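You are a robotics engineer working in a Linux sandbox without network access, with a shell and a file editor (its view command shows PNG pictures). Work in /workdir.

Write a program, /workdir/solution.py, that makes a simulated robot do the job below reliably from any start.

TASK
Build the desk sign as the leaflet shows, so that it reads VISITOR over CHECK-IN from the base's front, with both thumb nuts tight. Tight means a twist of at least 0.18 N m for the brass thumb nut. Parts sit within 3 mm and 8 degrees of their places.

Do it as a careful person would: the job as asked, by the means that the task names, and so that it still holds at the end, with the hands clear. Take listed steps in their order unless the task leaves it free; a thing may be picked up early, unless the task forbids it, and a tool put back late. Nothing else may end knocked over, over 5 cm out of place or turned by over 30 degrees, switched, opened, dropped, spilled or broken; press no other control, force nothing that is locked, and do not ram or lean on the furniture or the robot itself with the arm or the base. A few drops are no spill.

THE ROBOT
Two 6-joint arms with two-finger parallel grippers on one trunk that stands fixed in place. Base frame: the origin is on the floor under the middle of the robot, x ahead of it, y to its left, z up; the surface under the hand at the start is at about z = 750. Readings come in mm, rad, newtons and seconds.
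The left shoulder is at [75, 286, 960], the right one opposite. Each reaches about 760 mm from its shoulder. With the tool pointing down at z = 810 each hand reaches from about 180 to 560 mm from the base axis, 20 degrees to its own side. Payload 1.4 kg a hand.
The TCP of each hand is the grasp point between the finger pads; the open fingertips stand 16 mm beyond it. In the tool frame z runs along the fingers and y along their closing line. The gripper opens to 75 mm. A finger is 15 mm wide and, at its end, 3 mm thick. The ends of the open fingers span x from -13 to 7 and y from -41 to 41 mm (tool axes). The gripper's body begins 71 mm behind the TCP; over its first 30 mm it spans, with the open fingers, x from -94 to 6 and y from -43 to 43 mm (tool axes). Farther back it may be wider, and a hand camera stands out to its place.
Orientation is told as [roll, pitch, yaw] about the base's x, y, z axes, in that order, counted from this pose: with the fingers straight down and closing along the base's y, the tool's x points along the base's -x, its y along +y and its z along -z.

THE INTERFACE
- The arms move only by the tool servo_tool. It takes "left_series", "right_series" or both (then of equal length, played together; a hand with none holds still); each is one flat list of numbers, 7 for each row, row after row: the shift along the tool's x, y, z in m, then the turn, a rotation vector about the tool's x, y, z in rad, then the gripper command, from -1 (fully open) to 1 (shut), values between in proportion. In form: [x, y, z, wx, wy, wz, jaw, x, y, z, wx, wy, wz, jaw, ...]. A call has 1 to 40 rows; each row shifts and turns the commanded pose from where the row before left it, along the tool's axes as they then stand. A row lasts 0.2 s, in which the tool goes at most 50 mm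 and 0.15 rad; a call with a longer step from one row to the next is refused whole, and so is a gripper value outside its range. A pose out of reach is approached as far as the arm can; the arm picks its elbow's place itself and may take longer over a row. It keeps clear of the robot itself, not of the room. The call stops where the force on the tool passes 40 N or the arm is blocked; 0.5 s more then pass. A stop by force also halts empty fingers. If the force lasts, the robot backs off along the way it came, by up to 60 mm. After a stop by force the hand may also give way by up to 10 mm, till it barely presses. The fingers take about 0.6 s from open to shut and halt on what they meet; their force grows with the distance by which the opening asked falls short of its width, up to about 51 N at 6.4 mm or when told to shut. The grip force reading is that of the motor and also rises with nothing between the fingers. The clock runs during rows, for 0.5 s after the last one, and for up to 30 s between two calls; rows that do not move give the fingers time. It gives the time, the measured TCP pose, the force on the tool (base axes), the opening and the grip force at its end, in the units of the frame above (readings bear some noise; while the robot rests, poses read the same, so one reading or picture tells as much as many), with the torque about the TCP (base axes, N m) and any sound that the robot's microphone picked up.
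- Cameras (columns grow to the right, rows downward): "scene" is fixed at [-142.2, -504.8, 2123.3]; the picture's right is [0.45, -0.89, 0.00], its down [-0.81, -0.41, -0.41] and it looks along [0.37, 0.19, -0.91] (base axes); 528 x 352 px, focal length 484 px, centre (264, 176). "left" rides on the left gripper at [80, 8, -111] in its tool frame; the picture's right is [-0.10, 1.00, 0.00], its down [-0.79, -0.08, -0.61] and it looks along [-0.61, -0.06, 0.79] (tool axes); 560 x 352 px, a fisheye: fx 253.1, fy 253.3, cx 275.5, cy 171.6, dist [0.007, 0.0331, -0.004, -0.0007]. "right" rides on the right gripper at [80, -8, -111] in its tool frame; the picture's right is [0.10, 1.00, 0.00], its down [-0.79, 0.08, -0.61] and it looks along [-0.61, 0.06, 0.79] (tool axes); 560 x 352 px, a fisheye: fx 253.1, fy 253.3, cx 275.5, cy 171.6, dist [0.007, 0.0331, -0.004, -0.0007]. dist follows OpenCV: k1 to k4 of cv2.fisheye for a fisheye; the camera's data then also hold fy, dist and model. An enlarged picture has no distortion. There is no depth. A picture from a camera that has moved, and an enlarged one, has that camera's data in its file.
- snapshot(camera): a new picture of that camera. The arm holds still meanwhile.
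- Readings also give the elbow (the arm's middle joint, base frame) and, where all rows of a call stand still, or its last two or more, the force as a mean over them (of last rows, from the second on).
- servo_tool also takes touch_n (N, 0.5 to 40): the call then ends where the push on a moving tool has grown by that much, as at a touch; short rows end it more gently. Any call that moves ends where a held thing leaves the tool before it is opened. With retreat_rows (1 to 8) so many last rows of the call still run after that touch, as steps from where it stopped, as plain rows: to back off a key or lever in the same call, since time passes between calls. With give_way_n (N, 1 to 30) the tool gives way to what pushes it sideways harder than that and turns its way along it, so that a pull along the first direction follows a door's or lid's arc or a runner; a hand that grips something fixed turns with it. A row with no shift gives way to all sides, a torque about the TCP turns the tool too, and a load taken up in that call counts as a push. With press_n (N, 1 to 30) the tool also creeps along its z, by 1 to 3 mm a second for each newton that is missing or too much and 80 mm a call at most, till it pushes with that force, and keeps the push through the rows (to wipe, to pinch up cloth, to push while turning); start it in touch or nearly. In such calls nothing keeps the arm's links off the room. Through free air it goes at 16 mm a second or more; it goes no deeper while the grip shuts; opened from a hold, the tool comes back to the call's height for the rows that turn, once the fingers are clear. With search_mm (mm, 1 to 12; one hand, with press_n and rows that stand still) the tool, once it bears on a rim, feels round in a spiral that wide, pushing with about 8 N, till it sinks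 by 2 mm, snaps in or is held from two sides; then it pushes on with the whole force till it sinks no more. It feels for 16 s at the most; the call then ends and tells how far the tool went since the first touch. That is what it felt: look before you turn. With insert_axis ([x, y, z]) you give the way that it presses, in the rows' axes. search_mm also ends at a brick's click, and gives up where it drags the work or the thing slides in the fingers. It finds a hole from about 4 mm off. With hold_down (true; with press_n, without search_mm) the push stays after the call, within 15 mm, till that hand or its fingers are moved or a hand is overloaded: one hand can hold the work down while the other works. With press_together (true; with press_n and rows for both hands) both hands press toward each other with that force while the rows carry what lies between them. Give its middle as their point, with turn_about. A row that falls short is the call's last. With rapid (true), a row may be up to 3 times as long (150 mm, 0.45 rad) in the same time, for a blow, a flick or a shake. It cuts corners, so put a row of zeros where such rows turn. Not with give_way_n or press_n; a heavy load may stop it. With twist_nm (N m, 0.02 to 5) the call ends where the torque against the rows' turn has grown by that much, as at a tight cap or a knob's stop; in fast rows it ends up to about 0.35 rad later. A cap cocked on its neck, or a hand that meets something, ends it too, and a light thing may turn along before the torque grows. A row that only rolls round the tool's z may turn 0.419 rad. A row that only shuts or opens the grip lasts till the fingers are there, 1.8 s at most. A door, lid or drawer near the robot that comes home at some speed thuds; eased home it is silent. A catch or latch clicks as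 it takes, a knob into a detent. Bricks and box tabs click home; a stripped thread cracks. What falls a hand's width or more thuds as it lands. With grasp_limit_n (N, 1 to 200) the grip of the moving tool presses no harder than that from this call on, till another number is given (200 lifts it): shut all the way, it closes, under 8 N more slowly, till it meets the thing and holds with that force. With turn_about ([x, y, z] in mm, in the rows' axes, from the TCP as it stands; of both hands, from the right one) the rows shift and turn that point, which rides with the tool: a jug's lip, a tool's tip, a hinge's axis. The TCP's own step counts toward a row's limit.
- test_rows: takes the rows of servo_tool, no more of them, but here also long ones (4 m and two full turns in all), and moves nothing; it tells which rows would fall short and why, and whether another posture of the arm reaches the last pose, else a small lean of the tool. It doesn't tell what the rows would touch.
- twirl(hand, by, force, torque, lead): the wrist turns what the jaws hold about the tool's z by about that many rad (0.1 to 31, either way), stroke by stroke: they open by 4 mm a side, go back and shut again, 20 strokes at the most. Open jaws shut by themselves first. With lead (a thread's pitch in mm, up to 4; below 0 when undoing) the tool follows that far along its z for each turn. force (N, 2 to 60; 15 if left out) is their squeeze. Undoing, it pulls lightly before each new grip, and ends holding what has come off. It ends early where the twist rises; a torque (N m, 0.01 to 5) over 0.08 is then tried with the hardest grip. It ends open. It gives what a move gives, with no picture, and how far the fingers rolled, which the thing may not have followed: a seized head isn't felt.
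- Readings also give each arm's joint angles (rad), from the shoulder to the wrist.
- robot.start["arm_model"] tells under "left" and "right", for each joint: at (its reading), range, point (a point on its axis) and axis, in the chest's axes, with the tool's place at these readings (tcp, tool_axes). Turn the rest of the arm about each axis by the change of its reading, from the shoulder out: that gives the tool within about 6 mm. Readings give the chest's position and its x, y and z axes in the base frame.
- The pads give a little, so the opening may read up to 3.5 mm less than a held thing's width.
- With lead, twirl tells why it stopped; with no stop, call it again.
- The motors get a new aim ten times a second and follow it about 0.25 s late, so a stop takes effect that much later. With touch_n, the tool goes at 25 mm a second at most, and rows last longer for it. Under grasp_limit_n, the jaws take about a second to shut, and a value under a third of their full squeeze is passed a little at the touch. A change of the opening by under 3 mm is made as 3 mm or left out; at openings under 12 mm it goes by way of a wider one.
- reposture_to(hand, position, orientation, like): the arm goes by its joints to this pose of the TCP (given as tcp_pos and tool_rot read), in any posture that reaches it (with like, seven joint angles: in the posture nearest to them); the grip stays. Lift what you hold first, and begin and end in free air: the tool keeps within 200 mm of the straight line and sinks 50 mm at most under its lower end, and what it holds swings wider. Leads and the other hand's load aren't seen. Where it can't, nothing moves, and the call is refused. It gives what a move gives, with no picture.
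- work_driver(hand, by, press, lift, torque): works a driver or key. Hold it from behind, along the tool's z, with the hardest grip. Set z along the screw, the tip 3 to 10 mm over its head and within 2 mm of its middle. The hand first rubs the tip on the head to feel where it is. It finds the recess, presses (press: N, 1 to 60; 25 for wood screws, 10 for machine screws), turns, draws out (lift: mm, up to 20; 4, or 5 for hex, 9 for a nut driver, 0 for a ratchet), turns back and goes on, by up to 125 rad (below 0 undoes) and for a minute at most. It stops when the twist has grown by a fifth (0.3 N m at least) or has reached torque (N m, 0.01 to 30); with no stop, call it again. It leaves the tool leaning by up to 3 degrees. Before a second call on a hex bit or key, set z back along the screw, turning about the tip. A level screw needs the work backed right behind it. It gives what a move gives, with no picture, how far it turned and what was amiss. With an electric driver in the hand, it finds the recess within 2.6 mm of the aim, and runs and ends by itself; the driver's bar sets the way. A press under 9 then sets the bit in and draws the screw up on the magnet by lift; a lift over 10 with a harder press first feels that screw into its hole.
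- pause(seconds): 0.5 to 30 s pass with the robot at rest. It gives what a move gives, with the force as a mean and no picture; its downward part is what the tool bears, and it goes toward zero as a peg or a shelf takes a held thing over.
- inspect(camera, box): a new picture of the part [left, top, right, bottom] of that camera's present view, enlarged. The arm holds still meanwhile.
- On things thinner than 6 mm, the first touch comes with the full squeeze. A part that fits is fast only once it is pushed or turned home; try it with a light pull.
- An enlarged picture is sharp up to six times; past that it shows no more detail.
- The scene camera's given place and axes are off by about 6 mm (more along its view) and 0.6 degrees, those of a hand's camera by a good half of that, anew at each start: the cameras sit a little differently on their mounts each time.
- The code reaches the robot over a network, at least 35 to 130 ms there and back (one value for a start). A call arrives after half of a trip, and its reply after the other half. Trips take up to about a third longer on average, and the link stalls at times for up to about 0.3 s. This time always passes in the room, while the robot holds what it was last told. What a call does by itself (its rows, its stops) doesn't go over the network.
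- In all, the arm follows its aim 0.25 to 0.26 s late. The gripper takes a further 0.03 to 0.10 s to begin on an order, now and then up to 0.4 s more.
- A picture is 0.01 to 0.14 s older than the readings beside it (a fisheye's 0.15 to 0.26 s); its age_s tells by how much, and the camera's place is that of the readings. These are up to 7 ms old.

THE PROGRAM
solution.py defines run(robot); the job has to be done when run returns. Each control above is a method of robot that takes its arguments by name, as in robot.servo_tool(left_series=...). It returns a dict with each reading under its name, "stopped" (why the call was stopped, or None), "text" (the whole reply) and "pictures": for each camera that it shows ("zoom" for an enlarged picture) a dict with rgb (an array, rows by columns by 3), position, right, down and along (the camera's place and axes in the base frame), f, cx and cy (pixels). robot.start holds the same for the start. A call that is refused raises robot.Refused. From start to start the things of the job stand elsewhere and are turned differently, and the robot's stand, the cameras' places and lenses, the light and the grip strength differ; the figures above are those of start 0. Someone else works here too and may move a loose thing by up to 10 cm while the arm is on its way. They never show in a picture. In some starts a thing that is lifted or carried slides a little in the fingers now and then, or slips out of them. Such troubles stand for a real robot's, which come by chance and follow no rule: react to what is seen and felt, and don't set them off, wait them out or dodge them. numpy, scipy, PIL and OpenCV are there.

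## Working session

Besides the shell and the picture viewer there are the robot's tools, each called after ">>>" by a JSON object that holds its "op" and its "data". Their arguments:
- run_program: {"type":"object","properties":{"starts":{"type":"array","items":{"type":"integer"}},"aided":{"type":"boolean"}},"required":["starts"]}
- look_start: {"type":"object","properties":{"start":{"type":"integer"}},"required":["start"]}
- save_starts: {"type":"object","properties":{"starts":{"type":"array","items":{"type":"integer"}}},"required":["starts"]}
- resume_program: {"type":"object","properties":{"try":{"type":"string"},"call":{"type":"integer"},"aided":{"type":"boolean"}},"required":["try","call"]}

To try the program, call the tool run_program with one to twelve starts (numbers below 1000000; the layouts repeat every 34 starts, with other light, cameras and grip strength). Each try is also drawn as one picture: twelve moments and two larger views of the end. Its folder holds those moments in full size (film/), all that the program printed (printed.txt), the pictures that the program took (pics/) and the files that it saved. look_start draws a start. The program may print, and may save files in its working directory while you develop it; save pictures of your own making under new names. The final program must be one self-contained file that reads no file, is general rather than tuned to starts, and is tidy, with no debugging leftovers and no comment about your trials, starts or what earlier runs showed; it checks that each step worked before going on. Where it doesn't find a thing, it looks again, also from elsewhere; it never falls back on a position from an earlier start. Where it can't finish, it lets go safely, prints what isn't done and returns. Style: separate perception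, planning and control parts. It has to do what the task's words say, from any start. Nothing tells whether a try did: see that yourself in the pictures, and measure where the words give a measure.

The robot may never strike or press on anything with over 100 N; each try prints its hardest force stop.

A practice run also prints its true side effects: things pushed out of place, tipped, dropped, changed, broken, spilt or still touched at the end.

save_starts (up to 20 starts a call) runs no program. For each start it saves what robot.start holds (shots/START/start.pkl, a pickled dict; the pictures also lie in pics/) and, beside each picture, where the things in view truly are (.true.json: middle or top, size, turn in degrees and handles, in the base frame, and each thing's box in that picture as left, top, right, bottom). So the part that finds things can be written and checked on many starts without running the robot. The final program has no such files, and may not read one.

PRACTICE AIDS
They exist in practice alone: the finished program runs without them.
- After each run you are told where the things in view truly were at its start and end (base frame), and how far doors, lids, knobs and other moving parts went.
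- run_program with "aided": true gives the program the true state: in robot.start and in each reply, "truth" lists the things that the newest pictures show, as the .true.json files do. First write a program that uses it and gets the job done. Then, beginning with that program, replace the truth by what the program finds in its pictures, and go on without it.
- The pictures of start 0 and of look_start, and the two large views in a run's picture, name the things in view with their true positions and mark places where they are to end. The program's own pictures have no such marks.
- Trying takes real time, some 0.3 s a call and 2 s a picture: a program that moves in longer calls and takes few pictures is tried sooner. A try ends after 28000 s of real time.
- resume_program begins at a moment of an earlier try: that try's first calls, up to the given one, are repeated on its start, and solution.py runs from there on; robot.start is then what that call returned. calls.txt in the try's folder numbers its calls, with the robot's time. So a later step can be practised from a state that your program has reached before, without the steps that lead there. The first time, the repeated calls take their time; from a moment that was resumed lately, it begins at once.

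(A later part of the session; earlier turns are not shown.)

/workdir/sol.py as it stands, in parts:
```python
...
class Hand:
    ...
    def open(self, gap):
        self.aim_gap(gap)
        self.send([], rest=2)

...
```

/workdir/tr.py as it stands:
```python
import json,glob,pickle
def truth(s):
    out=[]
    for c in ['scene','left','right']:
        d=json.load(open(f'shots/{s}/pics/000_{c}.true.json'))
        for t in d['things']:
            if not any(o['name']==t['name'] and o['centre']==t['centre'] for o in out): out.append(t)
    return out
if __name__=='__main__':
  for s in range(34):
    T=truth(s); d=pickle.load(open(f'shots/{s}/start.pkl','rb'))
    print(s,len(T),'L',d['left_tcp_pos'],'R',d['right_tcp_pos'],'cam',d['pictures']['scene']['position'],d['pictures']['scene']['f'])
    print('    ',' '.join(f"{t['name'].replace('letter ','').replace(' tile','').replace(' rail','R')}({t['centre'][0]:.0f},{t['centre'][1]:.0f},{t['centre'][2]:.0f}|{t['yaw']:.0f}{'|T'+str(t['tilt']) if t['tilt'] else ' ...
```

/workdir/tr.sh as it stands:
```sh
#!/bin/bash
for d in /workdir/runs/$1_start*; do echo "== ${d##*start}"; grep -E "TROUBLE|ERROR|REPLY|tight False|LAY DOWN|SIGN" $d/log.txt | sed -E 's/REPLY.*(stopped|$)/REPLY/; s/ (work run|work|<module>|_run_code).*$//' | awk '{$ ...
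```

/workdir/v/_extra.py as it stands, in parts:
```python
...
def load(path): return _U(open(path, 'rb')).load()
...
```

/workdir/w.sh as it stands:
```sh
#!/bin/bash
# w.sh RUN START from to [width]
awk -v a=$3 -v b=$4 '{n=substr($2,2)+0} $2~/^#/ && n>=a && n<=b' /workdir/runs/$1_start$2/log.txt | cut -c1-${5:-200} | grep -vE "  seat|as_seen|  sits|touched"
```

>>> {"op": "run_program", "data": {"starts": [129,131,134,46,70,105,111,112,117,118,119,121]}}

```text
start 129: the program ran to its end; ended at 2528 s after 1084 calls; force stops 0; side effects: none; picture: runs/042_start129/film.png
truly, at the start (base frame, mm): slotted rail middle [466.0, -254.0, 771.0], turned -92.0 degrees; top rail middle [404.0, -253.0, 769.0], turned -92.0 degrees; letter c tile middle [209.0, 100.0, 774.0], turned -123.0 degrees; letter h tile middle [347.0, -562.0, 779.0], turned -90.0 degrees; letter e tile middle [589.0, 42.0, 774.0], turned -120.0 degrees; letter c tile middle [184.0, -661.0, 774.0], turned -30.0 degrees; letter k tile middle [517.0, -486.0, 774.0], turned -135.0 degrees; dash tile middle [349.0, 168.0, 774.0], turned 5.0 degrees; letter i tile middle [350.0, 50.0, 779.0], turned -90.0 degrees; letter n tile middle [215.0, -266.0, 774.0], turned -115.0 degrees; letter v tile middle [206.0, 11.0, 774.0], turned 81.0 degrees; letter i tile middle [422.0, -615.0, 779.0], turned -90.0 degrees; letter s tile middle [425.0, 102.0, 779.0], turned -90.0 degrees; letter i tile middle [170.0, -493.0, 774.0], turned 27.0 degrees; letter t tile middle [349.0, -2.0, 779.0], turned -90.0 degrees; letter o tile middle [392.0, -684.0, 774.0], turned -102.0 degrees
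truly, at the end (base frame, mm): slotted rail middle [310.0, -249.0, 821.0], turned -90.0 degrees; top rail middle [310.0, -249.0, 875.0], turned -90.0 degrees; letter c tile middle [309.0, -130.0, 789.0], turned -91.0 degrees; letter h tile middle [310.0, -164.0, 789.0], turned -90.0 degrees; letter e tile middle [309.0, -198.0, 789.0], turned -90.0 degrees; letter c tile middle [309.0, -232.0, 789.0], turned -90.0 degrees; letter k tile middle [309.0, -267.0, 789.0], turned -91.0 degrees; dash tile middle [309.0, -301.0, 789.0], turned -90.0 degrees; letter i tile middle [309.0, -181.0, 845.0], turned -90.0 degrees; letter n tile middle [309.0, -369.0, 789.0], turned -90.0 degrees; letter v tile middle [309.0, -147.0, 845.0], turned -89.0 degrees; letter i tile middle [309.0, -249.0, 845.0], turned -90.0 degrees; letter s tile middle [309.0, -215.0, 845.0], turned -90.0 degrees; letter i tile middle [309.0, -335.0, 789.0], turned -90.0 degrees; letter t tile middle [309.0, -283.0, 845.0], turned -91.0 degrees; letter o tile middle [309.0, -317.0, 845.0], turned -90.0 degrees
trouble: None
t 2528 recoveries 3 due 0

start 131: the program ran to its end; ended at 2402 s after 1098 calls; force stops 0; side effects: none; picture: runs/042_start131/film.png
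truly, at the start (base frame, mm): slotted rail middle [466.0, -200.0, 771.0], turned -90.0 degrees; top rail middle [404.0, -200.0, 769.0], turned -90.0 degrees; letter c tile middle [356.0, 225.0, 774.0], turned -43.0 degrees; letter h tile middle [349.0, -500.0, 779.0], turned -90.0 degrees; letter e tile middle [562.0, 44.0, 774.0], turned -24.0 degrees; letter c tile middle [161.0, -508.0, 774.0], turned 117.0 degrees; letter k tile middle [468.0, -480.0, 774.0], turned -61.0 degrees; dash tile middle [199.0, 229.0, 774.0], turned -168.0 degrees; letter i tile middle [350.0, 100.0, 779.0], turned -90.0 degrees; letter n tile middle [222.0, -182.0, 774.0], turned 70.0 degrees; letter v tile middle [224.0, 69.0, 774.0], turned -75.0 degrees; letter i tile middle [424.0, -552.0, 779.0], turned -90.0 degrees; letter s tile middle [425.0, 152.0, 779.0], turned -90.0 degrees; letter i tile middle [186.0, -322.0, 774.0], turned 85.0 degrees; letter t tile middle [195.0, -18.0, 774.0], turned -38.0 degrees; letter o tile middle [408.0, -397.0, 774.0], turned 4.0 degrees
truly, at the end (base frame, mm): slotted rail middle [309.0, -199.0, 821.0], turned -90.0 degrees; top rail middle [309.0, -200.0, 875.0], turned -90.0 degrees; letter c tile middle [309.0, -182.0, 789.0], turned -91.0 degrees; letter h tile middle [309.0, -115.0, 789.0], turned -90.0 degrees; letter e tile middle [309.0, -149.0, 789.0], turned -90.0 degrees; letter c tile middle [309.0, -80.0, 789.0], turned -90.0 degrees; letter k tile middle [309.0, -217.0, 789.0], turned -90.0 degrees; dash tile middle [309.0, -251.0, 789.0], turned -90.0 degrees; letter i tile middle [309.0, -285.0, 789.0], turned -90.0 degrees; letter n tile middle [309.0, -319.0, 789.0], turned -89.0 degrees; letter v tile middle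 [309.0, -97.0, 845.0], turned -90.0 degrees; letter i tile middle [308.0, -199.0, 845.0], turned -90.0 degrees; letter s tile middle [308.0, -165.0, 845.0], turned -90.0 degrees; letter i tile middle [309.0, -131.0, 845.0], turned -90.0 degrees; letter t tile middle [308.0, -233.0, 845.0], turned -90.0 degrees; letter o tile middle [308.0, -267.0, 845.0], turned -90.0 degrees
trouble: None
t 2402 recoveries 1 due 0

start 134: the program ran to its end; ended at 2498 s after 1141 calls; force stops 0; side effects: none; picture: runs/042_start134/film.png
truly, at the start (base frame, mm): slotted rail middle [566.0, -300.0, 771.0], turned -90.0 degrees; top rail middle [504.0, -300.0, 769.0], turned -90.0 degrees; letter c tile middle [291.0, 10.0, 774.0], turned -152.0 degrees; letter h tile middle [449.0, -600.0, 779.0], turned -90.0 degrees; letter e tile middle [635.0, -52.0, 774.0], turned 35.0 degrees; letter c tile middle [272.0, -377.0, 774.0], turned 142.0 degrees; letter k tile middle [577.0, -544.0, 774.0], turned 23.0 degrees; dash tile middle [313.0, -314.0, 774.0], turned 39.0 degrees; letter i tile middle [449.0, 0.0, 779.0], turned -90.0 degrees; letter n tile middle [323.0, -593.0, 774.0], turned -108.0 degrees; letter v tile middle [339.0, -98.0, 774.0], turned 117.0 degrees; letter i tile middle [524.0, -652.0, 779.0], turned -90.0 degrees; letter s tile middle [525.0, 52.0, 779.0], turned -90.0 degrees; letter i tile middle [248.0, -661.0, 774.0], turned 35.0 degrees; letter t tile middle [407.0, 110.0, 774.0], turned 89.0 degrees; letter o tile middle [690.0, -668.0, 774.0], turned -82.0 degrees
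truly, at the end (base frame, mm): slotted rail middle [409.0, -299.0, 821.0], turned 90.0 degrees; top rail middle [409.0, -298.0, 875.0], turned -90.0 degrees; letter c tile middle [409.0, -282.0, 789.0], turned -91.0 degrees; letter h tile middle [409.0, -214.0, 789.0], turned -89.0 degrees; letter e tile middle [409.0, -248.0, 789.0], turned -91.0 degrees; letter c tile middle [409.0, -180.0, 789.0], turned -91.0 degrees; letter k tile middle [409.0, -316.0, 789.0], turned -90.0 degrees; dash tile middle [409.0, -350.0, 789.0], turned -90.0 degrees; letter i tile middle [409.0, -384.0, 789.0], turned -91.0 degrees; letter n tile middle [408.0, -418.0, 789.0], turned -90.0 degrees; letter v tile middle [408.0, -196.0, 845.0], turned -90.0 degrees; letter i tile middle [409.0, -298.0, 845.0], turned -91.0 degrees; letter s tile middle [409.0, -264.0, 845.0], turned -91.0 degrees; letter i tile middle [409.0, -231.0, 845.0], turned -91.0 degrees; letter t tile middle [409.0, -333.0, 845.0], turned -90.0 degrees; letter o tile middle [409.0, -366.0, 845.0], turned -90.0 degrees
trouble: None
t 2498 recoveries 1 due 0

start 46: the program ran to its end; ended at 2781 s after 1277 calls; force stops 0; side effects: none; picture: runs/042_start46/film.png
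truly, at the start (base frame, mm): slotted rail middle [466.0, -185.0, 771.0], turned -89.0 degrees; top rail middle [404.0, -185.0, 769.0], turned -89.0 degrees; letter c tile middle [300.0, 1.0, 774.0], turned -154.0 degrees; letter h tile middle [349.0, -500.0, 779.0], turned -90.0 degrees; letter e tile middle [555.0, 165.0, 774.0], turned -61.0 degrees; letter c tile middle [304.0, -390.0, 765.0], turned 166.0 degrees; letter k tile middle [512.0, -452.0, 774.0], turned -115.0 degrees; dash tile middle [196.0, -182.0, 774.0], turned -77.0 degrees; letter i tile middle [331.0, 123.0, 779.0], turned -87.0 degrees; letter n tile middle [153.0, -471.0, 774.0], turned -104.0 degrees; letter v tile middle [198.0, -27.0, 774.0], turned -79.0 degrees; letter i tile middle [424.0, -552.0, 779.0], turned -90.0 degrees; letter s tile middle [403.0, 178.0, 779.0], turned -87.0 degrees; letter i tile middle [237.0, -668.0, 774.0], turned 89.0 degrees; letter t tile middle [245.0, -173.0, 774.0], turned -74.0 degrees; letter o tile middle [525.0, -556.0, 774.0], turned 87.0 degrees
truly, at the end (base frame, mm): slotted rail middle [310.0, -199.0, 821.0], turned -90.0 degrees; top rail middle [311.0, -198.0, 875.0], turned -90.0 degrees; letter c tile middle [309.0, -182.0, 789.0], turned -90.0 degrees; letter h tile middle [309.0, -114.0, 789.0], turned -90.0 degrees; letter e tile middle [309.0, -148.0, 789.0], turned -90.0 degrees; letter c tile middle [310.0, -80.0, 789.0], turned -91.0 degrees; letter k tile middle [309.0, -216.0, 789.0], turned -90.0 degrees; dash tile middle [309.0, -250.0, 789.0], turned -89.0 degrees; letter i tile middle [309.0, -284.0, 789.0], turned -90.0 degrees; letter n tile middle [309.0, -318.0, 789.0], turned -90.0 degrees; letter v tile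 middle [310.0, -96.0, 845.0], turned -90.0 degrees; letter i tile middle [310.0, -130.0, 845.0], turned -91.0 degrees; letter s tile middle [310.0, -164.0, 845.0], turned -90.0 degrees; letter i tile middle [310.0, -198.0, 845.0], turned -91.0 degrees; letter t tile middle [310.0, -233.0, 845.0], turned -90.0 degrees; letter o tile middle [310.0, -266.0, 845.0], turned -91.0 degrees
trouble: None
t 2781 recoveries 3 due 0

start 70: the program ran to its end; ended at 2303 s after 1043 calls; force stops 0; side effects: none; picture: runs/042_start70/film.png
truly, at the start (base frame, mm): slotted rail middle [515.0, -266.0, 771.0], turned -89.0 degrees; top rail middle [453.0, -267.0, 769.0], turned -89.0 degrees; letter c tile middle [420.0, 186.0, 774.0], turned -167.0 degrees; letter h tile middle [396.0, -547.0, 779.0], turned -96.0 degrees; letter e tile middle [610.0, 36.0, 774.0], turned 16.0 degrees; letter c tile middle [253.0, -541.0, 774.0], turned 59.0 degrees; letter k tile middle [589.0, -628.0, 774.0], turned -43.0 degrees; dash tile middle [198.0, 128.0, 774.0], turned 129.0 degrees; letter i tile middle [400.0, 50.0, 779.0], turned -90.0 degrees; letter n tile middle [264.0, -318.0, 774.0], turned -53.0 degrees; letter v tile middle [283.0, -113.0, 774.0], turned -158.0 degrees; letter i tile middle [465.0, -606.0, 779.0], turned -96.0 degrees; letter s tile middle [475.0, 102.0, 779.0], turned -90.0 degrees; letter i tile middle [346.0, -636.0, 774.0], turned 172.0 degrees; letter t tile middle [235.0, -79.0, 774.0], turned 67.0 degrees; letter o tile middle [539.0, -583.0, 774.0], turned 106.0 degrees
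truly, at the end (base frame, mm): slotted rail middle [360.0, -248.0, 821.0], turned -90.0 degrees; top rail middle [361.0, -248.0, 875.0], turned -90.0 degrees; letter c tile middle [360.0, -232.0, 789.0], turned -90.0 degrees; letter h tile middle [359.0, -164.0, 789.0], turned -90.0 degrees; letter e tile middle [360.0, -198.0, 789.0], turned -90.0 degrees; letter c tile middle [360.0, -130.0, 789.0], turned -91.0 degrees; letter k tile middle [360.0, -266.0, 789.0], turned -89.0 degrees; dash tile middle [360.0, -300.0, 789.0], turned -90.0 degrees; letter i tile middle [360.0, -334.0, 789.0], turned -90.0 degrees; letter n tile middle [359.0, -368.0, 789.0], turned -90.0 degrees; letter v tile middle [360.0, -146.0, 845.0], turned -90.0 degrees; letter i tile middle [360.0, -180.0, 845.0], turned -90.0 degrees; letter s tile middle [360.0, -214.0, 845.0], turned -90.0 degrees; letter i tile middle [360.0, -248.0, 845.0], turned -90.0 degrees; letter t tile middle [360.0, -282.0, 845.0], turned -90.0 degrees; letter o tile middle [360.0, -316.0, 845.0], turned -91.0 degrees
trouble: None
t 2303 recoveries 1 due 0

start 105: the program ran to its end; ended at 2399 s after 1073 calls; force stops 0; side effects: none; picture: runs/042_start105/film.png
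truly, at the start (base frame, mm): slotted rail middle [567.0, -183.0, 771.0], turned -92.0 degrees; top rail middle [505.0, -181.0, 769.0], turned -92.0 degrees; letter c tile middle [415.0, 267.0, 774.0], turned 15.0 degrees; letter h tile middle [444.0, -484.0, 779.0], turned -93.0 degrees; letter e tile middle [574.0, 14.0, 774.0], turned 18.0 degrees; letter c tile middle [255.0, -279.0, 774.0], turned 32.0 degrees; letter k tile middle [665.0, -505.0, 774.0], turned -71.0 degrees; dash tile middle [375.0, 152.0, 779.0], turned -90.0 degrees; letter i tile middle [450.0, 100.0, 779.0], turned -90.0 degrees; letter n tile middle [309.0, -289.0, 774.0], turned -24.0 degrees; letter v tile middle [309.0, -102.0, 774.0], turned -150.0 degrees; letter i tile middle [516.0, -540.0, 779.0], turned -93.0 degrees; letter s tile middle [525.0, 152.0, 779.0], turned -90.0 degrees; letter i tile middle [437.0, -634.0, 774.0], turned -39.0 degrees; letter t tile middle [254.0, -143.0, 774.0], turned 178.0 degrees; letter o tile middle [546.0, -378.0, 774.0], turned -164.0 degrees
truly, at the end (base frame, mm): slotted rail middle [409.0, -199.0, 821.0], turned -90.0 degrees; top rail middle [410.0, -200.0, 875.0], turned -90.0 degrees; letter c tile middle [409.0, -183.0, 789.0], turned -91.0 degrees; letter h tile middle [409.0, -115.0, 789.0], turned -89.0 degrees; letter e tile middle [409.0, -149.0, 789.0], turned -91.0 degrees; letter c tile middle [409.0, -81.0, 789.0], turned -91.0 degrees; letter k tile middle [409.0, -217.0, 789.0], turned -90.0 degrees; dash tile middle [409.0, -251.0, 789.0], turned -89.0 degrees; letter i tile middle [409.0, -285.0, 789.0], turned -91.0 degrees; letter n tile middle [409.0, -319.0, 789.0], turned -89.0 degrees; letter v tile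 middle [408.0, -97.0, 845.0], turned -90.0 degrees; letter i tile middle [408.0, -131.0, 845.0], turned -91.0 degrees; letter i tile middle [408.0, -200.0, 845.0], turned -90.0 degrees; letter t tile middle [408.0, -233.0, 845.0], turned -91.0 degrees; letter o tile middle [408.0, -267.0, 845.0], turned -90.0 degrees; letter r tile middle [408.0, -301.0, 845.0], turned -91.0 degrees
trouble: None
t 2399 recoveries 0 due 0

start 111: the program ran to its end; ended at 2248 s after 1011 calls; force stops 0; side effects: none; picture: runs/042_start111/film.png
truly, at the start (base frame, mm): slotted rail middle [466.0, -200.0, 771.0], turned -90.0 degrees; top rail middle [404.0, -200.0, 769.0], turned -90.0 degrees; letter c tile middle [282.0, 274.0, 774.0], turned 21.0 degrees; letter h tile middle [335.0, -487.0, 779.0], turned -94.0 degrees; letter e tile middle [539.0, 38.0, 774.0], turned 34.0 degrees; letter c tile middle [187.0, -597.0, 774.0], turned 127.0 degrees; letter k tile middle [660.0, -476.0, 774.0], turned 49.0 degrees; dash tile middle [275.0, 152.0, 779.0], turned -90.0 degrees; letter i tile middle [350.0, 100.0, 779.0], turned -90.0 degrees; letter n tile middle [172.0, -495.0, 774.0], turned -53.0 degrees; letter v tile middle [191.0, 132.0, 774.0], turned 75.0 degrees; letter i tile middle [406.0, -545.0, 779.0], turned -94.0 degrees; letter s tile middle [425.0, 152.0, 779.0], turned -90.0 degrees; letter i tile middle [200.0, -326.0, 765.0], turned 18.0 degrees; letter t tile middle [350.0, 48.0, 779.0], turned -90.0 degrees; letter o tile middle [480.0, -598.0, 774.0], turned 88.0 degrees
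truly, at the end (base frame, mm): slotted rail middle [310.0, -199.0, 821.0], turned -90.0 degrees; top rail middle [309.0, -199.0, 875.0], turned -90.0 degrees; letter c tile middle [310.0, -183.0, 789.0], turned -89.0 degrees; letter h tile middle [310.0, -114.0, 789.0], turned -90.0 degrees; letter e tile middle [309.0, -148.0, 789.0], turned -91.0 degrees; letter c tile middle [310.0, -80.0, 789.0], turned -90.0 degrees; letter k tile middle [310.0, -216.0, 789.0], turned -89.0 degrees; dash tile middle [309.0, -250.0, 789.0], turned -90.0 degrees; letter i tile middle [309.0, -284.0, 789.0], turned -91.0 degrees; letter n tile middle [309.0, -319.0, 789.0], turned -90.0 degrees; letter v tile middle [309.0, -97.0, 845.0], turned -90.0 degrees; letter i tile middle [309.0, -131.0, 845.0], turned -90.0 degrees; letter s tile middle [309.0, -165.0, 845.0], turned -90.0 degrees; letter i tile middle [309.0, -199.0, 845.0], turned -90.0 degrees; letter t tile middle [310.0, -233.0, 845.0], turned -90.0 degrees; letter o tile middle [310.0, -267.0, 845.0], turned -90.0 degrees
trouble: None
t 2248 recoveries 0 due 0

start 112: the program ran to its end; ended at 2270 s after 1019 calls; force stops 0; side effects: none; picture: runs/042_start112/film.png
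truly, at the start (base frame, mm): slotted rail middle [567.0, -215.0, 771.0], turned -89.0 degrees; top rail middle [505.0, -216.0, 769.0], turned -89.0 degrees; letter c tile middle [274.0, 98.0, 774.0], turned -43.0 degrees; letter h tile middle [449.0, -500.0, 779.0], turned -90.0 degrees; letter e tile middle [521.0, -20.0, 756.0], turned -17.0 degrees; letter c tile middle [248.0, -481.0, 774.0], turned -151.0 degrees; letter k tile middle [660.0, -427.0, 774.0], turned 73.0 degrees; dash tile middle [432.0, 236.0, 774.0], turned 130.0 degrees; letter i tile middle [450.0, 100.0, 779.0], turned -90.0 degrees; letter n tile middle [466.0, -631.0, 774.0], turned -48.0 degrees; letter v tile middle [276.0, -15.0, 774.0], turned 123.0 degrees; letter i tile middle [524.0, -552.0, 779.0], turned -90.0 degrees; letter s tile middle [525.0, 152.0, 779.0], turned -90.0 degrees; letter i tile middle [257.0, -273.0, 774.0], turned -72.0 degrees; letter t tile middle [426.0, 195.0, 774.0], turned 175.0 degrees; letter o tile middle [667.0, -494.0, 774.0], turned -109.0 degrees
truly, at the end (base frame, mm): slotted rail middle [408.0, -199.0, 821.0], turned -90.0 degrees; top rail middle [409.0, -199.0, 875.0], turned -90.0 degrees; letter c tile middle [408.0, -182.0, 789.0], turned -90.0 degrees; letter h tile middle [409.0, -114.0, 789.0], turned -89.0 degrees; letter e tile middle [409.0, -149.0, 789.0], turned -91.0 degrees; letter c tile middle [409.0, -80.0, 789.0], turned -91.0 degrees; letter k tile middle [408.0, -216.0, 789.0], turned -89.0 degrees; dash tile middle [409.0, -250.0, 789.0], turned -90.0 degrees; letter i tile middle [408.0, -131.0, 845.0], turned -91.0 degrees; letter n tile middle [408.0, -318.0, 789.0], turned -90.0 degrees; letter v tile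 middle [408.0, -97.0, 845.0], turned -90.0 degrees; letter i tile middle [408.0, -199.0, 845.0], turned -90.0 degrees; letter s tile middle [408.0, -165.0, 845.0], turned -90.0 degrees; letter i tile middle [408.0, -284.0, 789.0], turned -90.0 degrees; letter t tile middle [408.0, -233.0, 845.0], turned -90.0 degrees; letter o tile middle [408.0, -267.0, 845.0], turned -90.0 degrees
trouble: None
t 2270 recoveries 1 due 0

start 117: the program ran to its end; ended at 2483 s after 1091 calls; force stops 0; side effects: none; picture: runs/042_start117/film.png
truly, at the start (base frame, mm): slotted rail middle [466.0, -150.0, 771.0], turned -90.0 degrees; top rail middle [404.0, -150.0, 769.0], turned -90.0 degrees; letter c tile middle [350.0, 202.0, 779.0], turned -90.0 degrees; letter h tile middle [349.0, -450.0, 779.0], turned -90.0 degrees; letter e tile middle [544.0, 281.0, 774.0], turned 146.0 degrees; letter c tile middle [196.0, -354.0, 756.0], turned -116.0 degrees; letter k tile middle [410.0, -348.0, 774.0], turned 29.0 degrees; dash tile middle [308.0, 303.0, 774.0], turned -4.0 degrees; letter i tile middle [350.0, 150.0, 779.0], turned -90.0 degrees; letter n tile middle [349.0, -398.0, 779.0], turned -90.0 degrees; letter v tile middle [199.0, 57.0, 774.0], turned -25.0 degrees; letter i tile middle [424.0, -502.0, 779.0], turned -90.0 degrees; letter s tile middle [425.0, 202.0, 779.0], turned -90.0 degrees; letter i tile middle [280.0, -600.0, 774.0], turned -98.0 degrees; letter t tile middle [350.0, 98.0, 779.0], turned -90.0 degrees; letter o tile middle [485.0, -367.0, 774.0], turned -167.0 degrees
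truly, at the end (base frame, mm): slotted rail middle [311.0, -148.0, 821.0], turned -90.0 degrees; top rail middle [310.0, -148.0, 875.0], turned -90.0 degrees; letter c tile middle [310.0, -30.0, 789.0], turned -90.0 degrees; letter h tile middle [310.0, -64.0, 789.0], turned -90.0 degrees; letter e tile middle [310.0, -98.0, 789.0], turned -91.0 degrees; letter c tile middle [310.0, -132.0, 789.0], turned -90.0 degrees; letter k tile middle [310.0, -166.0, 789.0], turned -90.0 degrees; dash tile middle [310.0, -200.0, 789.0], turned -90.0 degrees; letter i tile middle [309.0, -234.0, 789.0], turned -90.0 degrees; letter n tile middle [309.0, -268.0, 789.0], turned -90.0 degrees; letter v tile middle [310.0, -46.0, 845.0], turned -89.0 degrees; letter i tile middle [310.0, -80.0, 845.0], turned -91.0 degrees; letter s tile middle [311.0, -114.0, 845.0], turned -91.0 degrees; letter i tile middle [310.0, -148.0, 845.0], turned -91.0 degrees; letter t tile middle [310.0, -182.0, 845.0], turned -91.0 degrees; letter o tile middle [310.0, -216.0, 845.0], turned -90.0 degrees
trouble: None
t 2483 recoveries 3 due 0

start 118: the program ran to its end; ended at 2331 s after 1038 calls; force stops 0; side effects: none; picture: runs/042_start118/film.png
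truly, at the start (base frame, mm): slotted rail middle [515.0, -99.0, 771.0], turned -88.0 degrees; top rail middle [453.0, -101.0, 769.0], turned -88.0 degrees; letter c tile middle [221.0, 26.0, 774.0], turned -47.0 degrees; letter h tile middle [399.0, -400.0, 779.0], turned -90.0 degrees; letter e tile middle [532.0, 303.0, 774.0], turned -177.0 degrees; letter c tile middle [376.0, -299.0, 774.0], turned 158.0 degrees; letter k tile middle [601.0, -399.0, 774.0], turned 94.0 degrees; dash tile middle [378.0, 343.0, 774.0], turned -83.0 degrees; letter i tile middle [400.0, 200.0, 779.0], turned -90.0 degrees; letter n tile middle [199.0, -501.0, 774.0], turned 153.0 degrees; letter v tile middle [258.0, -53.0, 774.0], turned -14.0 degrees; letter i tile middle [474.0, -452.0, 779.0], turned -90.0 degrees; letter s tile middle [475.0, 252.0, 779.0], turned -90.0 degrees; letter i tile middle [413.0, -510.0, 774.0], turned -146.0 degrees; letter t tile middle [400.0, 148.0, 779.0], turned -90.0 degrees; letter o tile middle [629.0, -486.0, 774.0], turned 0.0 degrees
truly, at the end (base frame, mm): slotted rail middle [360.0, -99.0, 821.0], turned -90.0 degrees; top rail middle [360.0, -100.0, 875.0], turned -90.0 degrees; letter c tile middle [360.0, 20.0, 789.0], turned -90.0 degrees; letter h tile middle [360.0, -14.0, 789.0], turned -89.0 degrees; letter k tile middle [359.0, -116.0, 789.0], turned -90.0 degrees; dash tile middle [359.0, -150.0, 789.0], turned -90.0 degrees; letter i tile middle [359.0, -184.0, 789.0], turned -91.0 degrees; letter n tile middle [359.0, -218.0, 789.0], turned -89.0 degrees; letter v tile middle [360.0, 4.0, 845.0], turned -90.0 degrees; letter i tile middle [360.0, -31.0, 845.0], turned -90.0 degrees; letter o tile middle [359.0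, -166.0, 845.0], turned -91.0 degrees; letter r tile middle [359.0, -200.0, 845.0], turned -91.0 degrees; brass thumb nut middle [360.0, 53.0, 888.0], turned 123.0 degrees; brass thumb nut middle [360.0, -251.0, 888.0], turned -172.0 degrees; letter rack middle [401.0, -400.0, 760.0], turned -90.0 degrees
trouble: None
t 2331 recoveries 0 due 0

start 119: the program ran to its end; ended at 2708 s after 1240 calls; force stops 0; side effects: none; picture: runs/042_start119/film.png
truly, at the start (base frame, mm): slotted rail middle [516.0, -155.0, 771.0], turned -90.0 degrees; top rail middle [454.0, -155.0, 769.0], turned -90.0 degrees; letter c tile middle [342.0, 279.0, 774.0], turned 128.0 degrees; letter h tile middle [396.0, -459.0, 779.0], turned -92.0 degrees; letter e tile middle [616.0, 206.0, 774.0], turned -140.0 degrees; letter c tile middle [358.0, -629.0, 774.0], turned 0.0 degrees; letter k tile middle [528.0, -366.0, 774.0], turned -92.0 degrees; dash tile middle [327.0, 327.0, 774.0], turned 125.0 degrees; letter i tile middle [400.0, 150.0, 779.0], turned -90.0 degrees; letter n tile middle [254.0, -611.0, 774.0], turned 69.0 degrees; letter v tile middle [210.0, -71.0, 774.0], turned 105.0 degrees; letter i tile middle [470.0, -513.0, 779.0], turned -92.0 degrees; letter s tile middle [475.0, 202.0, 779.0], turned -90.0 degrees; letter i tile middle [216.0, -548.0, 774.0], turned -149.0 degrees; letter t tile middle [400.0, 98.0, 779.0], turned -90.0 degrees; letter o tile middle [564.0, -498.0, 774.0], turned 7.0 degrees
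truly, at the end (base frame, mm): slotted rail middle [359.0, -149.0, 821.0], turned -90.0 degrees; top rail middle [360.0, -149.0, 875.0], turned -90.0 degrees; letter c tile middle [359.0, -132.0, 789.0], turned -91.0 degrees; letter e tile middle [359.0, -98.0, 789.0], turned -91.0 degrees; letter c tile middle [359.0, -30.0, 789.0], turned -91.0 degrees; letter k tile middle [359.0, -166.0, 789.0], turned -90.0 degrees; dash tile middle [359.0, -200.0, 789.0], turned -90.0 degrees; letter i tile middle [359.0, -234.0, 789.0], turned -91.0 degrees; letter n tile middle [358.0, -268.0, 789.0], turned -90.0 degrees; letter v tile middle [359.0, -46.0, 845.0], turned -90.0 degrees; letter t tile middle [358.0, -183.0, 845.0], turned -90.0 degrees; letter o tile middle [358.0, -216.0, 845.0], turned 90.0 degrees; letter r tile middle [358.0, -250.0, 845.0], turned -90.0 degrees; brass thumb nut middle [359.0, -301.0, 888.0], turned -88.0 degrees; brass thumb nut middle [360.0, 3.0, 888.0], turned 117.0 degrees; letter rack middle [399.0, -460.0, 760.0], turned -91.0 degrees
trouble: None
t 2708 recoveries 4 due 0

start 121: the program ran to its end; ended at 2394 s after 1087 calls; force stops 0; side effects: none; picture: runs/042_start121/film.png
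truly, at the start (base frame, mm): slotted rail middle [466.0, -150.0, 771.0], turned -90.0 degrees; top rail middle [404.0, -150.0, 769.0], turned -90.0 degrees; letter c tile middle [192.0, 124.0, 756.0], turned -99.0 degrees; letter h tile middle [329.0, -437.0, 779.0], turned -92.0 degrees; letter e tile middle [472.0, 86.0, 774.0], turned -146.0 degrees; letter c tile middle [229.0, -198.0, 774.0], turned 126.0 degrees; letter k tile middle [558.0, -459.0, 774.0], turned -125.0 degrees; dash tile middle [204.0, 81.0, 774.0], turned -155.0 degrees; letter i tile middle [350.0, 150.0, 779.0], turned -90.0 degrees; letter n tile middle [317.0, -600.0, 774.0], turned 163.0 degrees; letter v tile middle [294.0, 275.0, 774.0], turned -169.0 degrees; letter i tile middle [402.0, -491.0, 779.0], turned -92.0 degrees; letter s tile middle [425.0, 202.0, 779.0], turned -90.0 degrees; letter i tile middle [159.0, -489.0, 774.0], turned -104.0 degrees; letter t tile middle [251.0, 307.0, 774.0], turned 70.0 degrees; letter o tile middle [473.0, -349.0, 774.0], turned 153.0 degrees
truly, at the end (base frame, mm): slotted rail middle [309.0, -148.0, 821.0], turned -90.0 degrees; top rail middle [309.0, -148.0, 875.0], turned -90.0 degrees; letter c tile middle [309.0, -30.0, 789.0], turned -90.0 degrees; letter h tile middle [309.0, -64.0, 789.0], turned -91.0 degrees; letter e tile middle [309.0, -98.0, 789.0], turned -90.0 degrees; letter c tile middle [309.0, -132.0, 789.0], turned -90.0 degrees; letter k tile middle [309.0, -166.0, 789.0], turned -90.0 degrees; dash tile middle [309.0, -200.0, 789.0], turned -90.0 degrees; letter i tile middle [309.0, -234.0, 789.0], turned -91.0 degrees; letter n tile middle [308.0, -268.0, 789.0], turned -89.0 degrees; letter v tile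 middle [309.0, -46.0, 845.0], turned -90.0 degrees; letter i tile middle [309.0, -80.0, 845.0], turned -91.0 degrees; letter s tile middle [309.0, -114.0, 845.0], turned -90.0 degrees; letter i tile middle [309.0, -148.0, 845.0], turned -91.0 degrees; letter t tile middle [309.0, -182.0, 845.0], turned -90.0 degrees; letter o tile middle [309.0, -216.0, 845.0], turned -90.0 degrees
trouble: None
t 2394 recoveries 0 due 0
```

```bash
cd /workdir; ./tr.sh 042 | cut -c1-190; python - <<'E'
from tr import truth
print([ [round(t['yaw']) for t in truth(s) if 'rail' in t['name']] for s in range(34)])
import json; d=json.load(open('shots/0/pics/000_scene.true.json')); print({k:(v if k!='things' else v[:3]) for k,v in d.items()})
E
grep -n "TileO" runs/042_start119/log.txt | cut -c1-230
```

```text
== 105
== 111
== 112
 #185 TROUBLE the right arm finds no way None < _go travel look_at read_letters tile_with put_tile
== 117
 #107 TROUBLE a tile is not where it was None < pick handle advance fetch put_tile
 #396 TROUBLE the tile has turned in the fingers None < choose_side run put_tile
 #501 TROUBLE a tile is not where it was None < pick handle advance fetch put_tile
 #855 tight False
 #915 tight False
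== 118
== 119
 #121 TROUBLE a tile is not where it was None < pick handle advance fetch put_tile
 #687 TROUBLE a tile is not where it was None < pick handle advance fetch put_tile
 #854 REPLY
 #854 TROUBLE the right arm stopped: stopped in row 6 (right hand): the held thing left the tool; the commanded pose is now the measured one None < se
 #909 REPLY
 #909 TROUBLE the right arm stopped: stopped in row 6 (right hand): the held thing left the tool; the commanded pose is now the measured one None < se
 #987 tight False
 #1021 tight False
== 121
 #869 tight False
 #933 tight False
 #939 REPLY
 #939 TROUBLE the right arm stopped: stopped in row 11 (right hand): the held thing left the tool; the commanded pose is now the measured one None < s
== 129
 #837 TROUBLE there is no way to take a thumb nut Nut@[299 -67 761] < advance fetch start_nut
 #857 TROUBLE there is no way to take a thumb nut Nut@[300 -66 761] < advance fetch start_nut
 #874 TROUBLE there is no way to take a thumb nut Nut@[299 -67 761] < advance fetch start_nut
 #1035 tight False
== 131
 #732 REPLY
 #732 TROUBLE the right arm stopped: stopped in row 6 (right hand): the held thing left the tool; the commanded pose is now the measured one None < se
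== 134
 #481 TROUBLE the tile has turned in the fingers None < choose_side run put_tile
 #975 tight False
== 46
 #527 TROUBLE the tile has turned in the fingers None < choose_side run put_tile
 #749 REPLY
 #749 TROUBLE the right arm stopped: stopped in row 6 (right hand): the held thing left the tool; the commanded pose is now the measured one None < se
 #900 TROUBLE the nut doesn't go on its post None < run start_nut
 #979 tight False
 #1015 tight False
 #1179 tight False
 #1207 tight False
== 70
 #536 TROUBLE the tile doesn't go into its slot None < run put_tile
 #875 tight False
[[-92, -92], [-90, -90], [-89, -89], [-92, -92], [95, -90], [-90, -90], [-90, -90], [-86, -86], [-87, -87], [-90, -90], [-89, -89], [-85, -85], [-89, -89], [-90, -90], [-89, -89], [-90, -90], [-88, -88], [-90, -90], [-87, -87], [-90, -90], [-93, -93], [-90, -90], [-93, -93], [-90, -90], [-90, -90], [-94, -94], [-90, -90], [-92, -92], [-90, -90], [-90, -90], [-90, -90], [95, -90], [-90, -90], [-93, -93]]
{'time_s': 0.0, 'things': [{'name': 'slotted rail', 'centre': [465.0, -249.0, 771.0], 'size': [336.0, 28.0, 14.0], 'yaw': -92.0, 'tilt': 0, 'foot_top_z': [764.0, 778.0], 'box': [230, 137, 312, 181]}, {'name': 'top rail', 'centre': [403.0, -247.0, 769.0], 'size': [336.0, 28.0, 10.0], 'yaw': -92.0, 'tilt': 0, 'foot_top_z': [764.0, 774.0], 'box': [220, 153, 287, 189]}, {'name': 'letter c tile', 'centre': [186.0, -86.0, 774.0], 'size': [30.0, 13.0, 48.0], 'yaw': 82.0, 'tilt': 0, 'foot_top_z': [750.0, 798.0], 'box': [180, 210, 193, 221]}]}
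66:  299.1 #133  now ['Rail@[ 453 -156  764]', 'Rail@[ 515 -156  764]', 'Tile-@[326 326 774]', 'TileI@[ 216 -549  774]', 'TileC@[ 358 -629  774]', 'TileI@[ 470 -513  779]', 'TileK@[ 527 -366  774]', 'TileO@[ 563 -498  774]', 'Tile
394: 1351.4 #663  pick right TileO@[ 563 -498  774] [ 563.3 -498.2  774. ] z[-0.  0.  1.] yaw97 w12 z[ 0.   -0.5  -0.87] tip[0. 2. 3.] c0.0
395: 1358.8 #665   confirm TileO@[ 564 -496  774] fit 0.92 [-0.  -0.  -1.1  0.5  2.6 -0.1] OK 1
400: 1384.2 #681  set down TileO@[ 328 -608  774] [ 328. -608.  774.] z[0. 0. 1.] yaw120
401: 1384.2 #681  pick right TileO@[ 328 -608  774] [ 328. -608.  774.] z[0. 0. 1.] yaw120 w12 z[ 0.    0.34 -0.94] tip[ 0. -7. -1.] c0.2
402: 1391.2 #683   confirm TileO@[ 328 -608  774] fit 0.00 [0. 0. 0. 0. 0. 0.] NOT THERE 1
403: 1398.8 #687   confirm TileO@[ 328 -608  774] fit 0.23 [0. 0. 0. 0. 0. 0.] NOT THERE 2
418: 1474.4 #723  pick right TileO@[ 328 -608  774] [ 328. -608.  774.] z[0. 0. 1.] yaw-150 w12 z[ 0.    0.34 -0.94] tip[ 0. -7. -1.] c0.2
419: 1479.8 #725   confirm TileO@[ 331 -608  774] fit 0.92 [ 0.  -0.   0.8  2.9  0.5 -0.1] OK 1
432: 1521.2 #746   sits TileO@[ 359 -219  845] None None
434: 1523.5 #748   sits TileO@[ 359 -219  845] True [0. 0.]
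471: 1620.3 #798   sits TileO@[ 359 -219  845] True [ 0. -1.]
```

View /workdir/runs/042_start119/film.png

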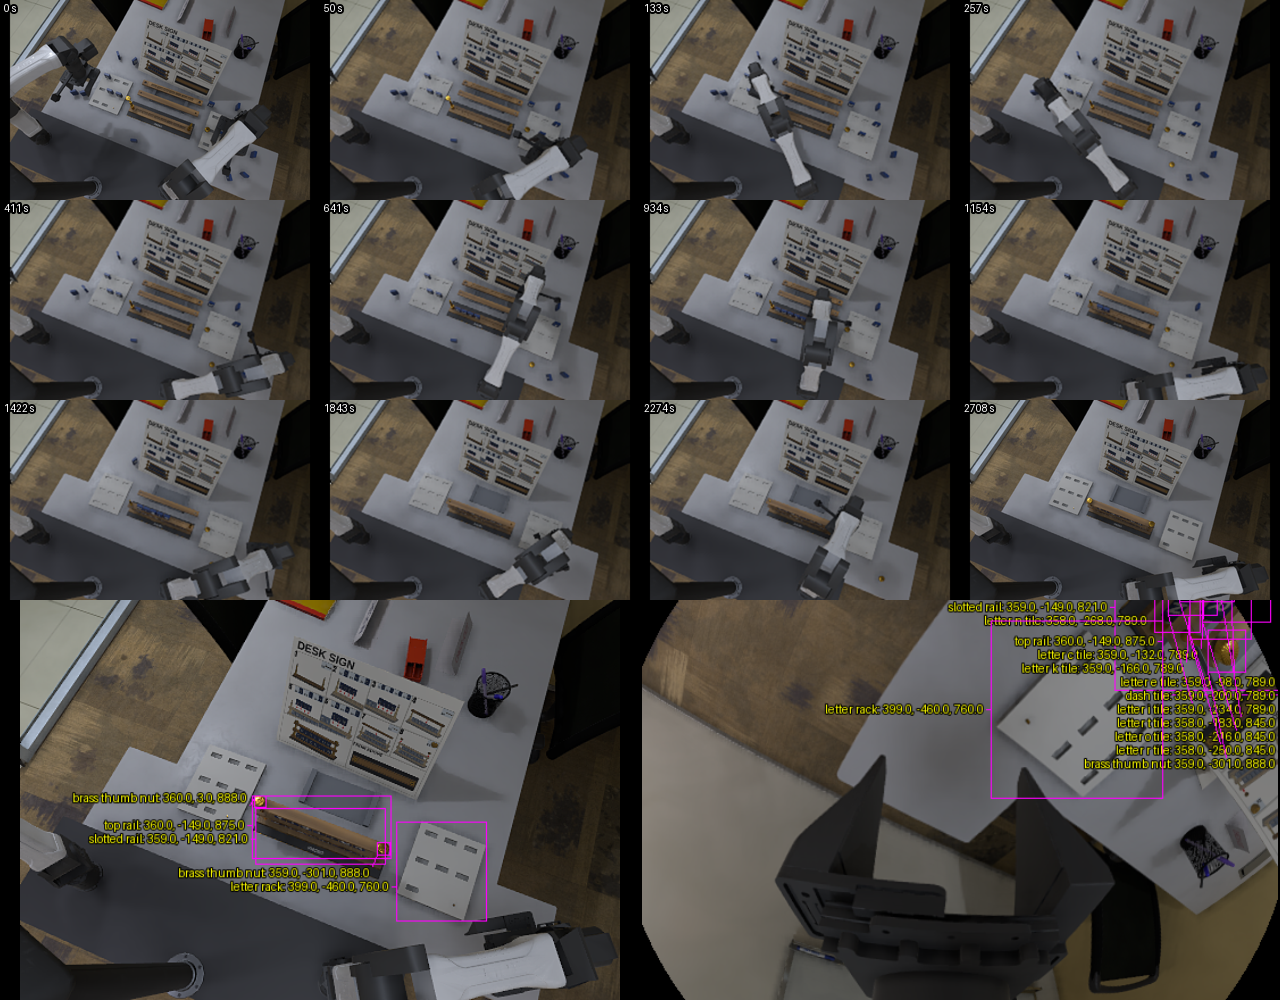

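```bash
cd /workdir && ./w.sh 042 119 663 726 200 | grep -v " now " ; echo; ./w.sh 042 119 845 935 200 | grep -v "thread\|turn "; echo; grep -n "study\|pick\|set down\|TROUBLE\|STEP clear" runs/042_start129/log.txt | grep -i "nut\|clear" | cut -c1-210
```

```text
 1351.4 #663 STEP put_tile VISITOR 5
 1351.4 #663  pick right TileO@[ 563 -498  774] [ 563.3 -498.2  774. ] z[-0.  0.  1.] yaw97 w12 z[ 0.   -0.5  -0.87] tip[0. 2. 3.] c0.0
 1358.8 #665   confirm TileO@[ 564 -496  774] fit 0.92 [-0.  -0.  -1.1  0.5  2.6 -0.1] OK 1
 1370.5 #673   in hand fit 0.95 (tool axes) [-0.1  0.9  0.  -0.5  1.1 -0.2]
 1370.5 #673   held gap 12.0
 1374.5 #675   in hand fit 0.94 (tool axes) [-0.   0.9  0.  -0.4  1.1 -0.3]
 1378.1 #677    trim 4.2 (1.5, 1)
 1384.2 #681  set down TileO@[ 328 -608  774] [ 328. -608.  774.] z[0. 0. 1.] yaw120
 1384.2 #681  pick right TileO@[ 328 -608  774] [ 328. -608.  774.] z[0. 0. 1.] yaw120 w12 z[ 0.    0.34 -0.94] tip[ 0. -7. -1.] c0.2
 1391.2 #683   confirm TileO@[ 328 -608  774] fit 0.00 [0. 0. 0. 0. 0. 0.] NOT THERE 1
 1398.8 #687   confirm TileO@[ 328 -608  774] fit 0.23 [0. 0. 0. 0. 0. 0.] NOT THERE 2
 1398.8 #687 TROUBLE a tile is not where it was None < pick handle advance fetch put_tile
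 1398.8 #687 STEP recover
 1404.6 #690  search Tile [ 328. -608.  774.]
 1421.5 #698 STEP put_tile VISITOR 5
 1433.4 #704   study Tile@[ 344 -633  756] [ 343.7 -634.1  756. ] z[ 1. -0.  0.] yaw120 -> [ 344. -633.  756.] z[ 1. -0. -0.] yaw120 fit 0.86
 1433.4 #704  pick right Tile@[ 344 -633  756] [ 344. -633.  756.] z[ 1. -0. -0.] yaw120 w30 z[-0.64  0.   -0.77] tip[2. 0. 2.] c4.0
 1442.3 #706   confirm Tile@[ 343 -633  756] fit 0.99 [ 0.   0.   0.  -0.9 -0.1  0.2] OK 1
 1446.5 #708    trim 3.3 (3.0, 2)
 1454.3 #713   in hand fit 0.76 (tool axes) [ 0.   0.4 -0.  -1.5  0.1  0. ]
 1454.3 #713   held gap 28.8
 1461.2 #715   in hand fit 0.92 (tool axes) [ 0.  -0.  -0.  -1.4  0.1 -0.4]
 1470.6 #721  set down Tile@[ 328 -608  774] [ 328. -608.  774.] z[0. 0. 1.] yaw-150
 1474.4 #723   read Tile@[ 328 -608  774] ('O', False)
 1474.4 #723  pick right TileO@[ 328 -608  774] [ 328. -608.  774.] z[0. 0. 1.] yaw-150 w12 z[ 0.    0.34 -0.94] tip[ 0. -7. -1.] c0.2
 1479.8 #725   confirm TileO@[ 331 -608  774] fit 0.92 [ 0.  -0.   0.8  2.9  0.5 -0.1] OK 1

 1709.1 #845   study Nut@[ 395 -388  770] [ 392.9 -388.7  770.7] z[-0. -0.  1.] yaw-5 -> [ 394.6 -388.3  770.2] z[ 0. -0.  1.] yaw-5 fit 0.82
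 1709.1 #845  pick right Nut@[ 395 -388  770] [ 394.6 -388.3  770.2] z[-0.  0.  1.] yaw-95 w25 z[ 0.  0. -1.] tip[ 0.  0. -4.] c0.0
 1717.7 #847   confirm Nut@[ 396 -388  770] fit 0.72 [-0.   0.  -0.   1.1 -0.2  0.3] OK 1
 1726.1 #853   in hand fit 0.77 (tool axes) [-0.1 -0.3 -0.  -1.4  0.3 -0. ]
 1726.1 #853   held gap 24.8
 1729.0 #854   REPLY t: 1729.0 | left_tcp_pos: [200.1, 520.4, 990.3] | left_tool_rot: [0.002, -0.016, 0.967] | left_wrist_force: [-0.2, 1.3, -0.1] | left_moment: [0.02, 0.01, -0.05] | left_finger_gap:
 1729.0 #854 TROUBLE the right arm stopped: stopped in row 6 (right hand): the held thing left the tool; the commanded pose is now the measured one None < send follow _go travel reach start_nut
 1729.0 #854 STEP recover
 1735.0 #858  search Nut [ 388.2  -375.57  885.29]
 1756.3 #868  now ['Nut@[ 244 -464  758]', 'Nut@[ 352 -411  772]']
 1756.3 #868 STEP start_nut (0.0, -152.0)
 1773.7 #874   study Nut@[ 352 -410  771] [ 351.6 -410.7  772. ] z[ 0.01 -0.01 -1.  ] yaw179 -> [ 351.9 -410.   770.5] z[ 0.01 -0.   -1.  ] yaw179 fit 0.84
 1773.7 #874  pick right Nut@[ 352 -410  771] [ 351.9 -410.   770.5] z[-0.01 -0.01 -1.  ] yaw44 w25 z[0.5  0.   0.87] tip[0. 0. 3.] c2.5
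 1783.7 #876   confirm Nut@[ 350 -413  771] fit 0.86 [ 0.  -0.  -0.  -1.8 -2.9  0.4] OK 1
 1792.3 #882   in hand fit 0.84 (tool axes) [ 0.   0.1  0.   1.7 -0.  -1. ]
 1792.3 #882   held gap 24.4
 1799.3 #885   in hand fit 0.87 (tool axes) [-0.1  0.3 -0.   1.8  0.1 -1.2]
 1803.8 #887    trim 3.0 (1.5, 1)
 1811.0 #891  set down Nut@[ 232 -548  762] [ 232.  -548.   762.3] z[-1.  0.  0.] yaw-120
 1821.2 #897   study Nut@[ 235 -552  767] [ 232.  -548.   762.3] z[-1.  0.  0.] yaw-120 -> [ 234.8 -551.7  766.6] z[-1.    0.   -0.05] yaw44 fit 0.54
 1821.2 #897  pick right Nut@[ 235 -552  767] [ 234.8 -551.7  766.6] z[ 1.    0.   -0.05] yaw44 w25 z[-0.77  0.   -0.64] tip[-3.  0.  0.] c1.0
 1829.0 #899   confirm Nut@[ 235 -552  767] fit 0.48 [0. 0. 0. 0. 0. 0.] NOT THERE 1
 1837.3 #903   confirm Nut@[ 234 -551  767] fit 0.59 [ 0.  -0.  -5.3 -0.8  0.2 -0.1] OK 2
 1846.6 #907    trim 1.6 (1.2,)
 1850.2 #909   REPLY t: 1850.2 | left_tcp_pos: [200.2, 520.4, 990.4] | left_tool_rot: [0.002, -0.016, 0.967] | left_wrist_force: [0.3, -0.4, 0.5] | left_mean force: [-0.1, -0.04, 0.21] | left_moment: 
 1850.2 #909 TROUBLE the right arm stopped: stopped in row 6 (right hand): the held thing left the tool; the commanded pose is now the measured one None < send follow line lift pick handle advance
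 1850.2 #909 STEP recover
 1855.9 #913  search Nut [ 236.05 -552.56  803.46]
 1873.8 #921  now ['Nut@[ 244 -464  758]', 'Nut@[ 233 -609  758]']
 1873.8 #921 STEP start_nut (0.0, -152.0)
 1886.1 #927   study Nut@[ 243 -460  758] [ 244. -464.  758.] z[0. 0. 1.] yaw30 -> [ 242.8 -460.4  758.2] z[-0.03  0.    1.  ] yaw29 fit 0.81
 1886.1 #927  pick right Nut@[ 243 -460  758] [ 242.8 -460.4  758.2] z[-0.03  0.    1.  ] yaw29 w25 z[ 0.  0. -1.] tip[ 0.  0. -4.] c0.0
 1893.2 #929   confirm Nut@[ 242 -462  759] fit 0.75 [ 0.  -0.  -0.  -1.1 -1.9  0.3] OK 1
 1898.9 #932    trim 3.8 (3.0, 2)

28:   73.6 #46 STEP clear_site
29:  117.3 #52   study Nut@[299 -68 761] [298.3 -68.  761.3] z[-0.29 -0.06 -0.95] yaw96 -> [299.2 -67.7 761.4] z[-0.31  0.   -0.95] yaw91 fit 0.81
30:  130.4 #58   study Nut@[299 -68 761] [299.2 -67.7 761.4] z[-0.31  0.   -0.95] yaw91 -> [298.6 -67.9 761.4] z[-0.31  0.   -0.95] yaw93 fit 0.80
438: 1432.7 #701   study Nut@[ 275 -484  770] [ 273.4 -482.9  770.8] z[ 0. -0.  1.] yaw-12 -> [ 275.2 -483.9  769.6] z[ 0. -0.  1.] yaw-12 fit 0.83
439: 1432.7 #701  pick right Nut@[ 275 -484  770] [ 275.2 -483.9  769.6] z[ 0. -0.  1.] yaw3 w25 z[ 0.  0. -1.] tip[ 0.  0. -4.] c0.0
510: 1801.4 #837   study Nut@[299 -67 761] [298.6 -67.9 761.4] z[-0.31  0.   -0.95] yaw93 -> [299.4 -66.9 761.3] z[-0.3   0.   -0.95] yaw92 fit 0.84
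511: 1801.4 #837 TROUBLE there is no way to take a thumb nut Nut@[299 -67 761] < advance fetch start_nut work run <module>
516: 1874.9 #857   study Nut@[300 -66 761] [299.2 -66.4 761.3] z[-0.29 -0.01 -0.96] yaw94 -> [300.1 -65.8 761.4] z[-0.31  0.   -0.95] yaw93 fit 0.83
517: 1874.9 #857 TROUBLE there is no way to take a thumb nut Nut@[300 -66 761] < advance fetch start_nut work run <module>
522: 1944.2 #874   study Nut@[299 -67 761] [299.8 -66.4 761.4] z[-0.31 -0.01 -0.95] yaw91 -> [299.4 -66.9 761.4] z[-0.31  0.   -0.95] yaw89 fit 0.79
523: 1944.2 #874 TROUBLE there is no way to take a thumb nut Nut@[299 -67 761] < advance fetch start_nut work run <module>
528: 2011.3 #891   study Nut@[299 -66 761] [299.3 -66.9 761.5] z[-0.3  -0.06 -0.95] yaw98 -> [299.4 -66.4 761.2] z[-0.29  0.   -0.96] yaw91 fit 0.74
529: 2011.3 #891  pick left Nut@[299 -66 761] [299.4 -66.4 761.2] z[-0.28 -0.08 -0.96] yaw107 w25 z[-0.51  0.    0.86] tip[3. 0. 2.] c7.3 SKEW
536: 2065.4 #907  set down Nut@[484 136 762] [484.  136.  762.3] z[1. 0. 0.] yaw-90
537: 2082.9 #913   study Nut@[478 136 762] [484.  136.  762.3] z[1. 0. 0.] yaw-90 -> [478.  136.3 762.3] z[-1.    0.    0.01] yaw-88 fit 0.85
538: 2082.9 #913  pick right Nut@[478 136 762] [478.  136.3 762.3] z[1.   0.   0.01] yaw-88 w25 z[-0.64  0.   -0.77] tip[-2.  0. -0.] c1.0
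545: 2131.2 #934  set down Nut@[ 184 -560  758] [ 184. -560.  758.] z[0. 0. 1.] yaw180
546: 2142.2 #940   study Nut@[ 187 -558  758] [ 184. -560.  758.] z[0. 0. 1.] yaw180 -> [ 186.8 -558.2  758. ] z[-0.  0.  1.] yaw180 fit 0.83
547: 2142.2 #940  pick right Nut@[ 187 -558  758] [ 186.8 -558.2  758. ] z[-0.  0.  1.] yaw-90 w25 z[ 0.  0. -1.] tip[ 0.  0. -4.] c0.0
```

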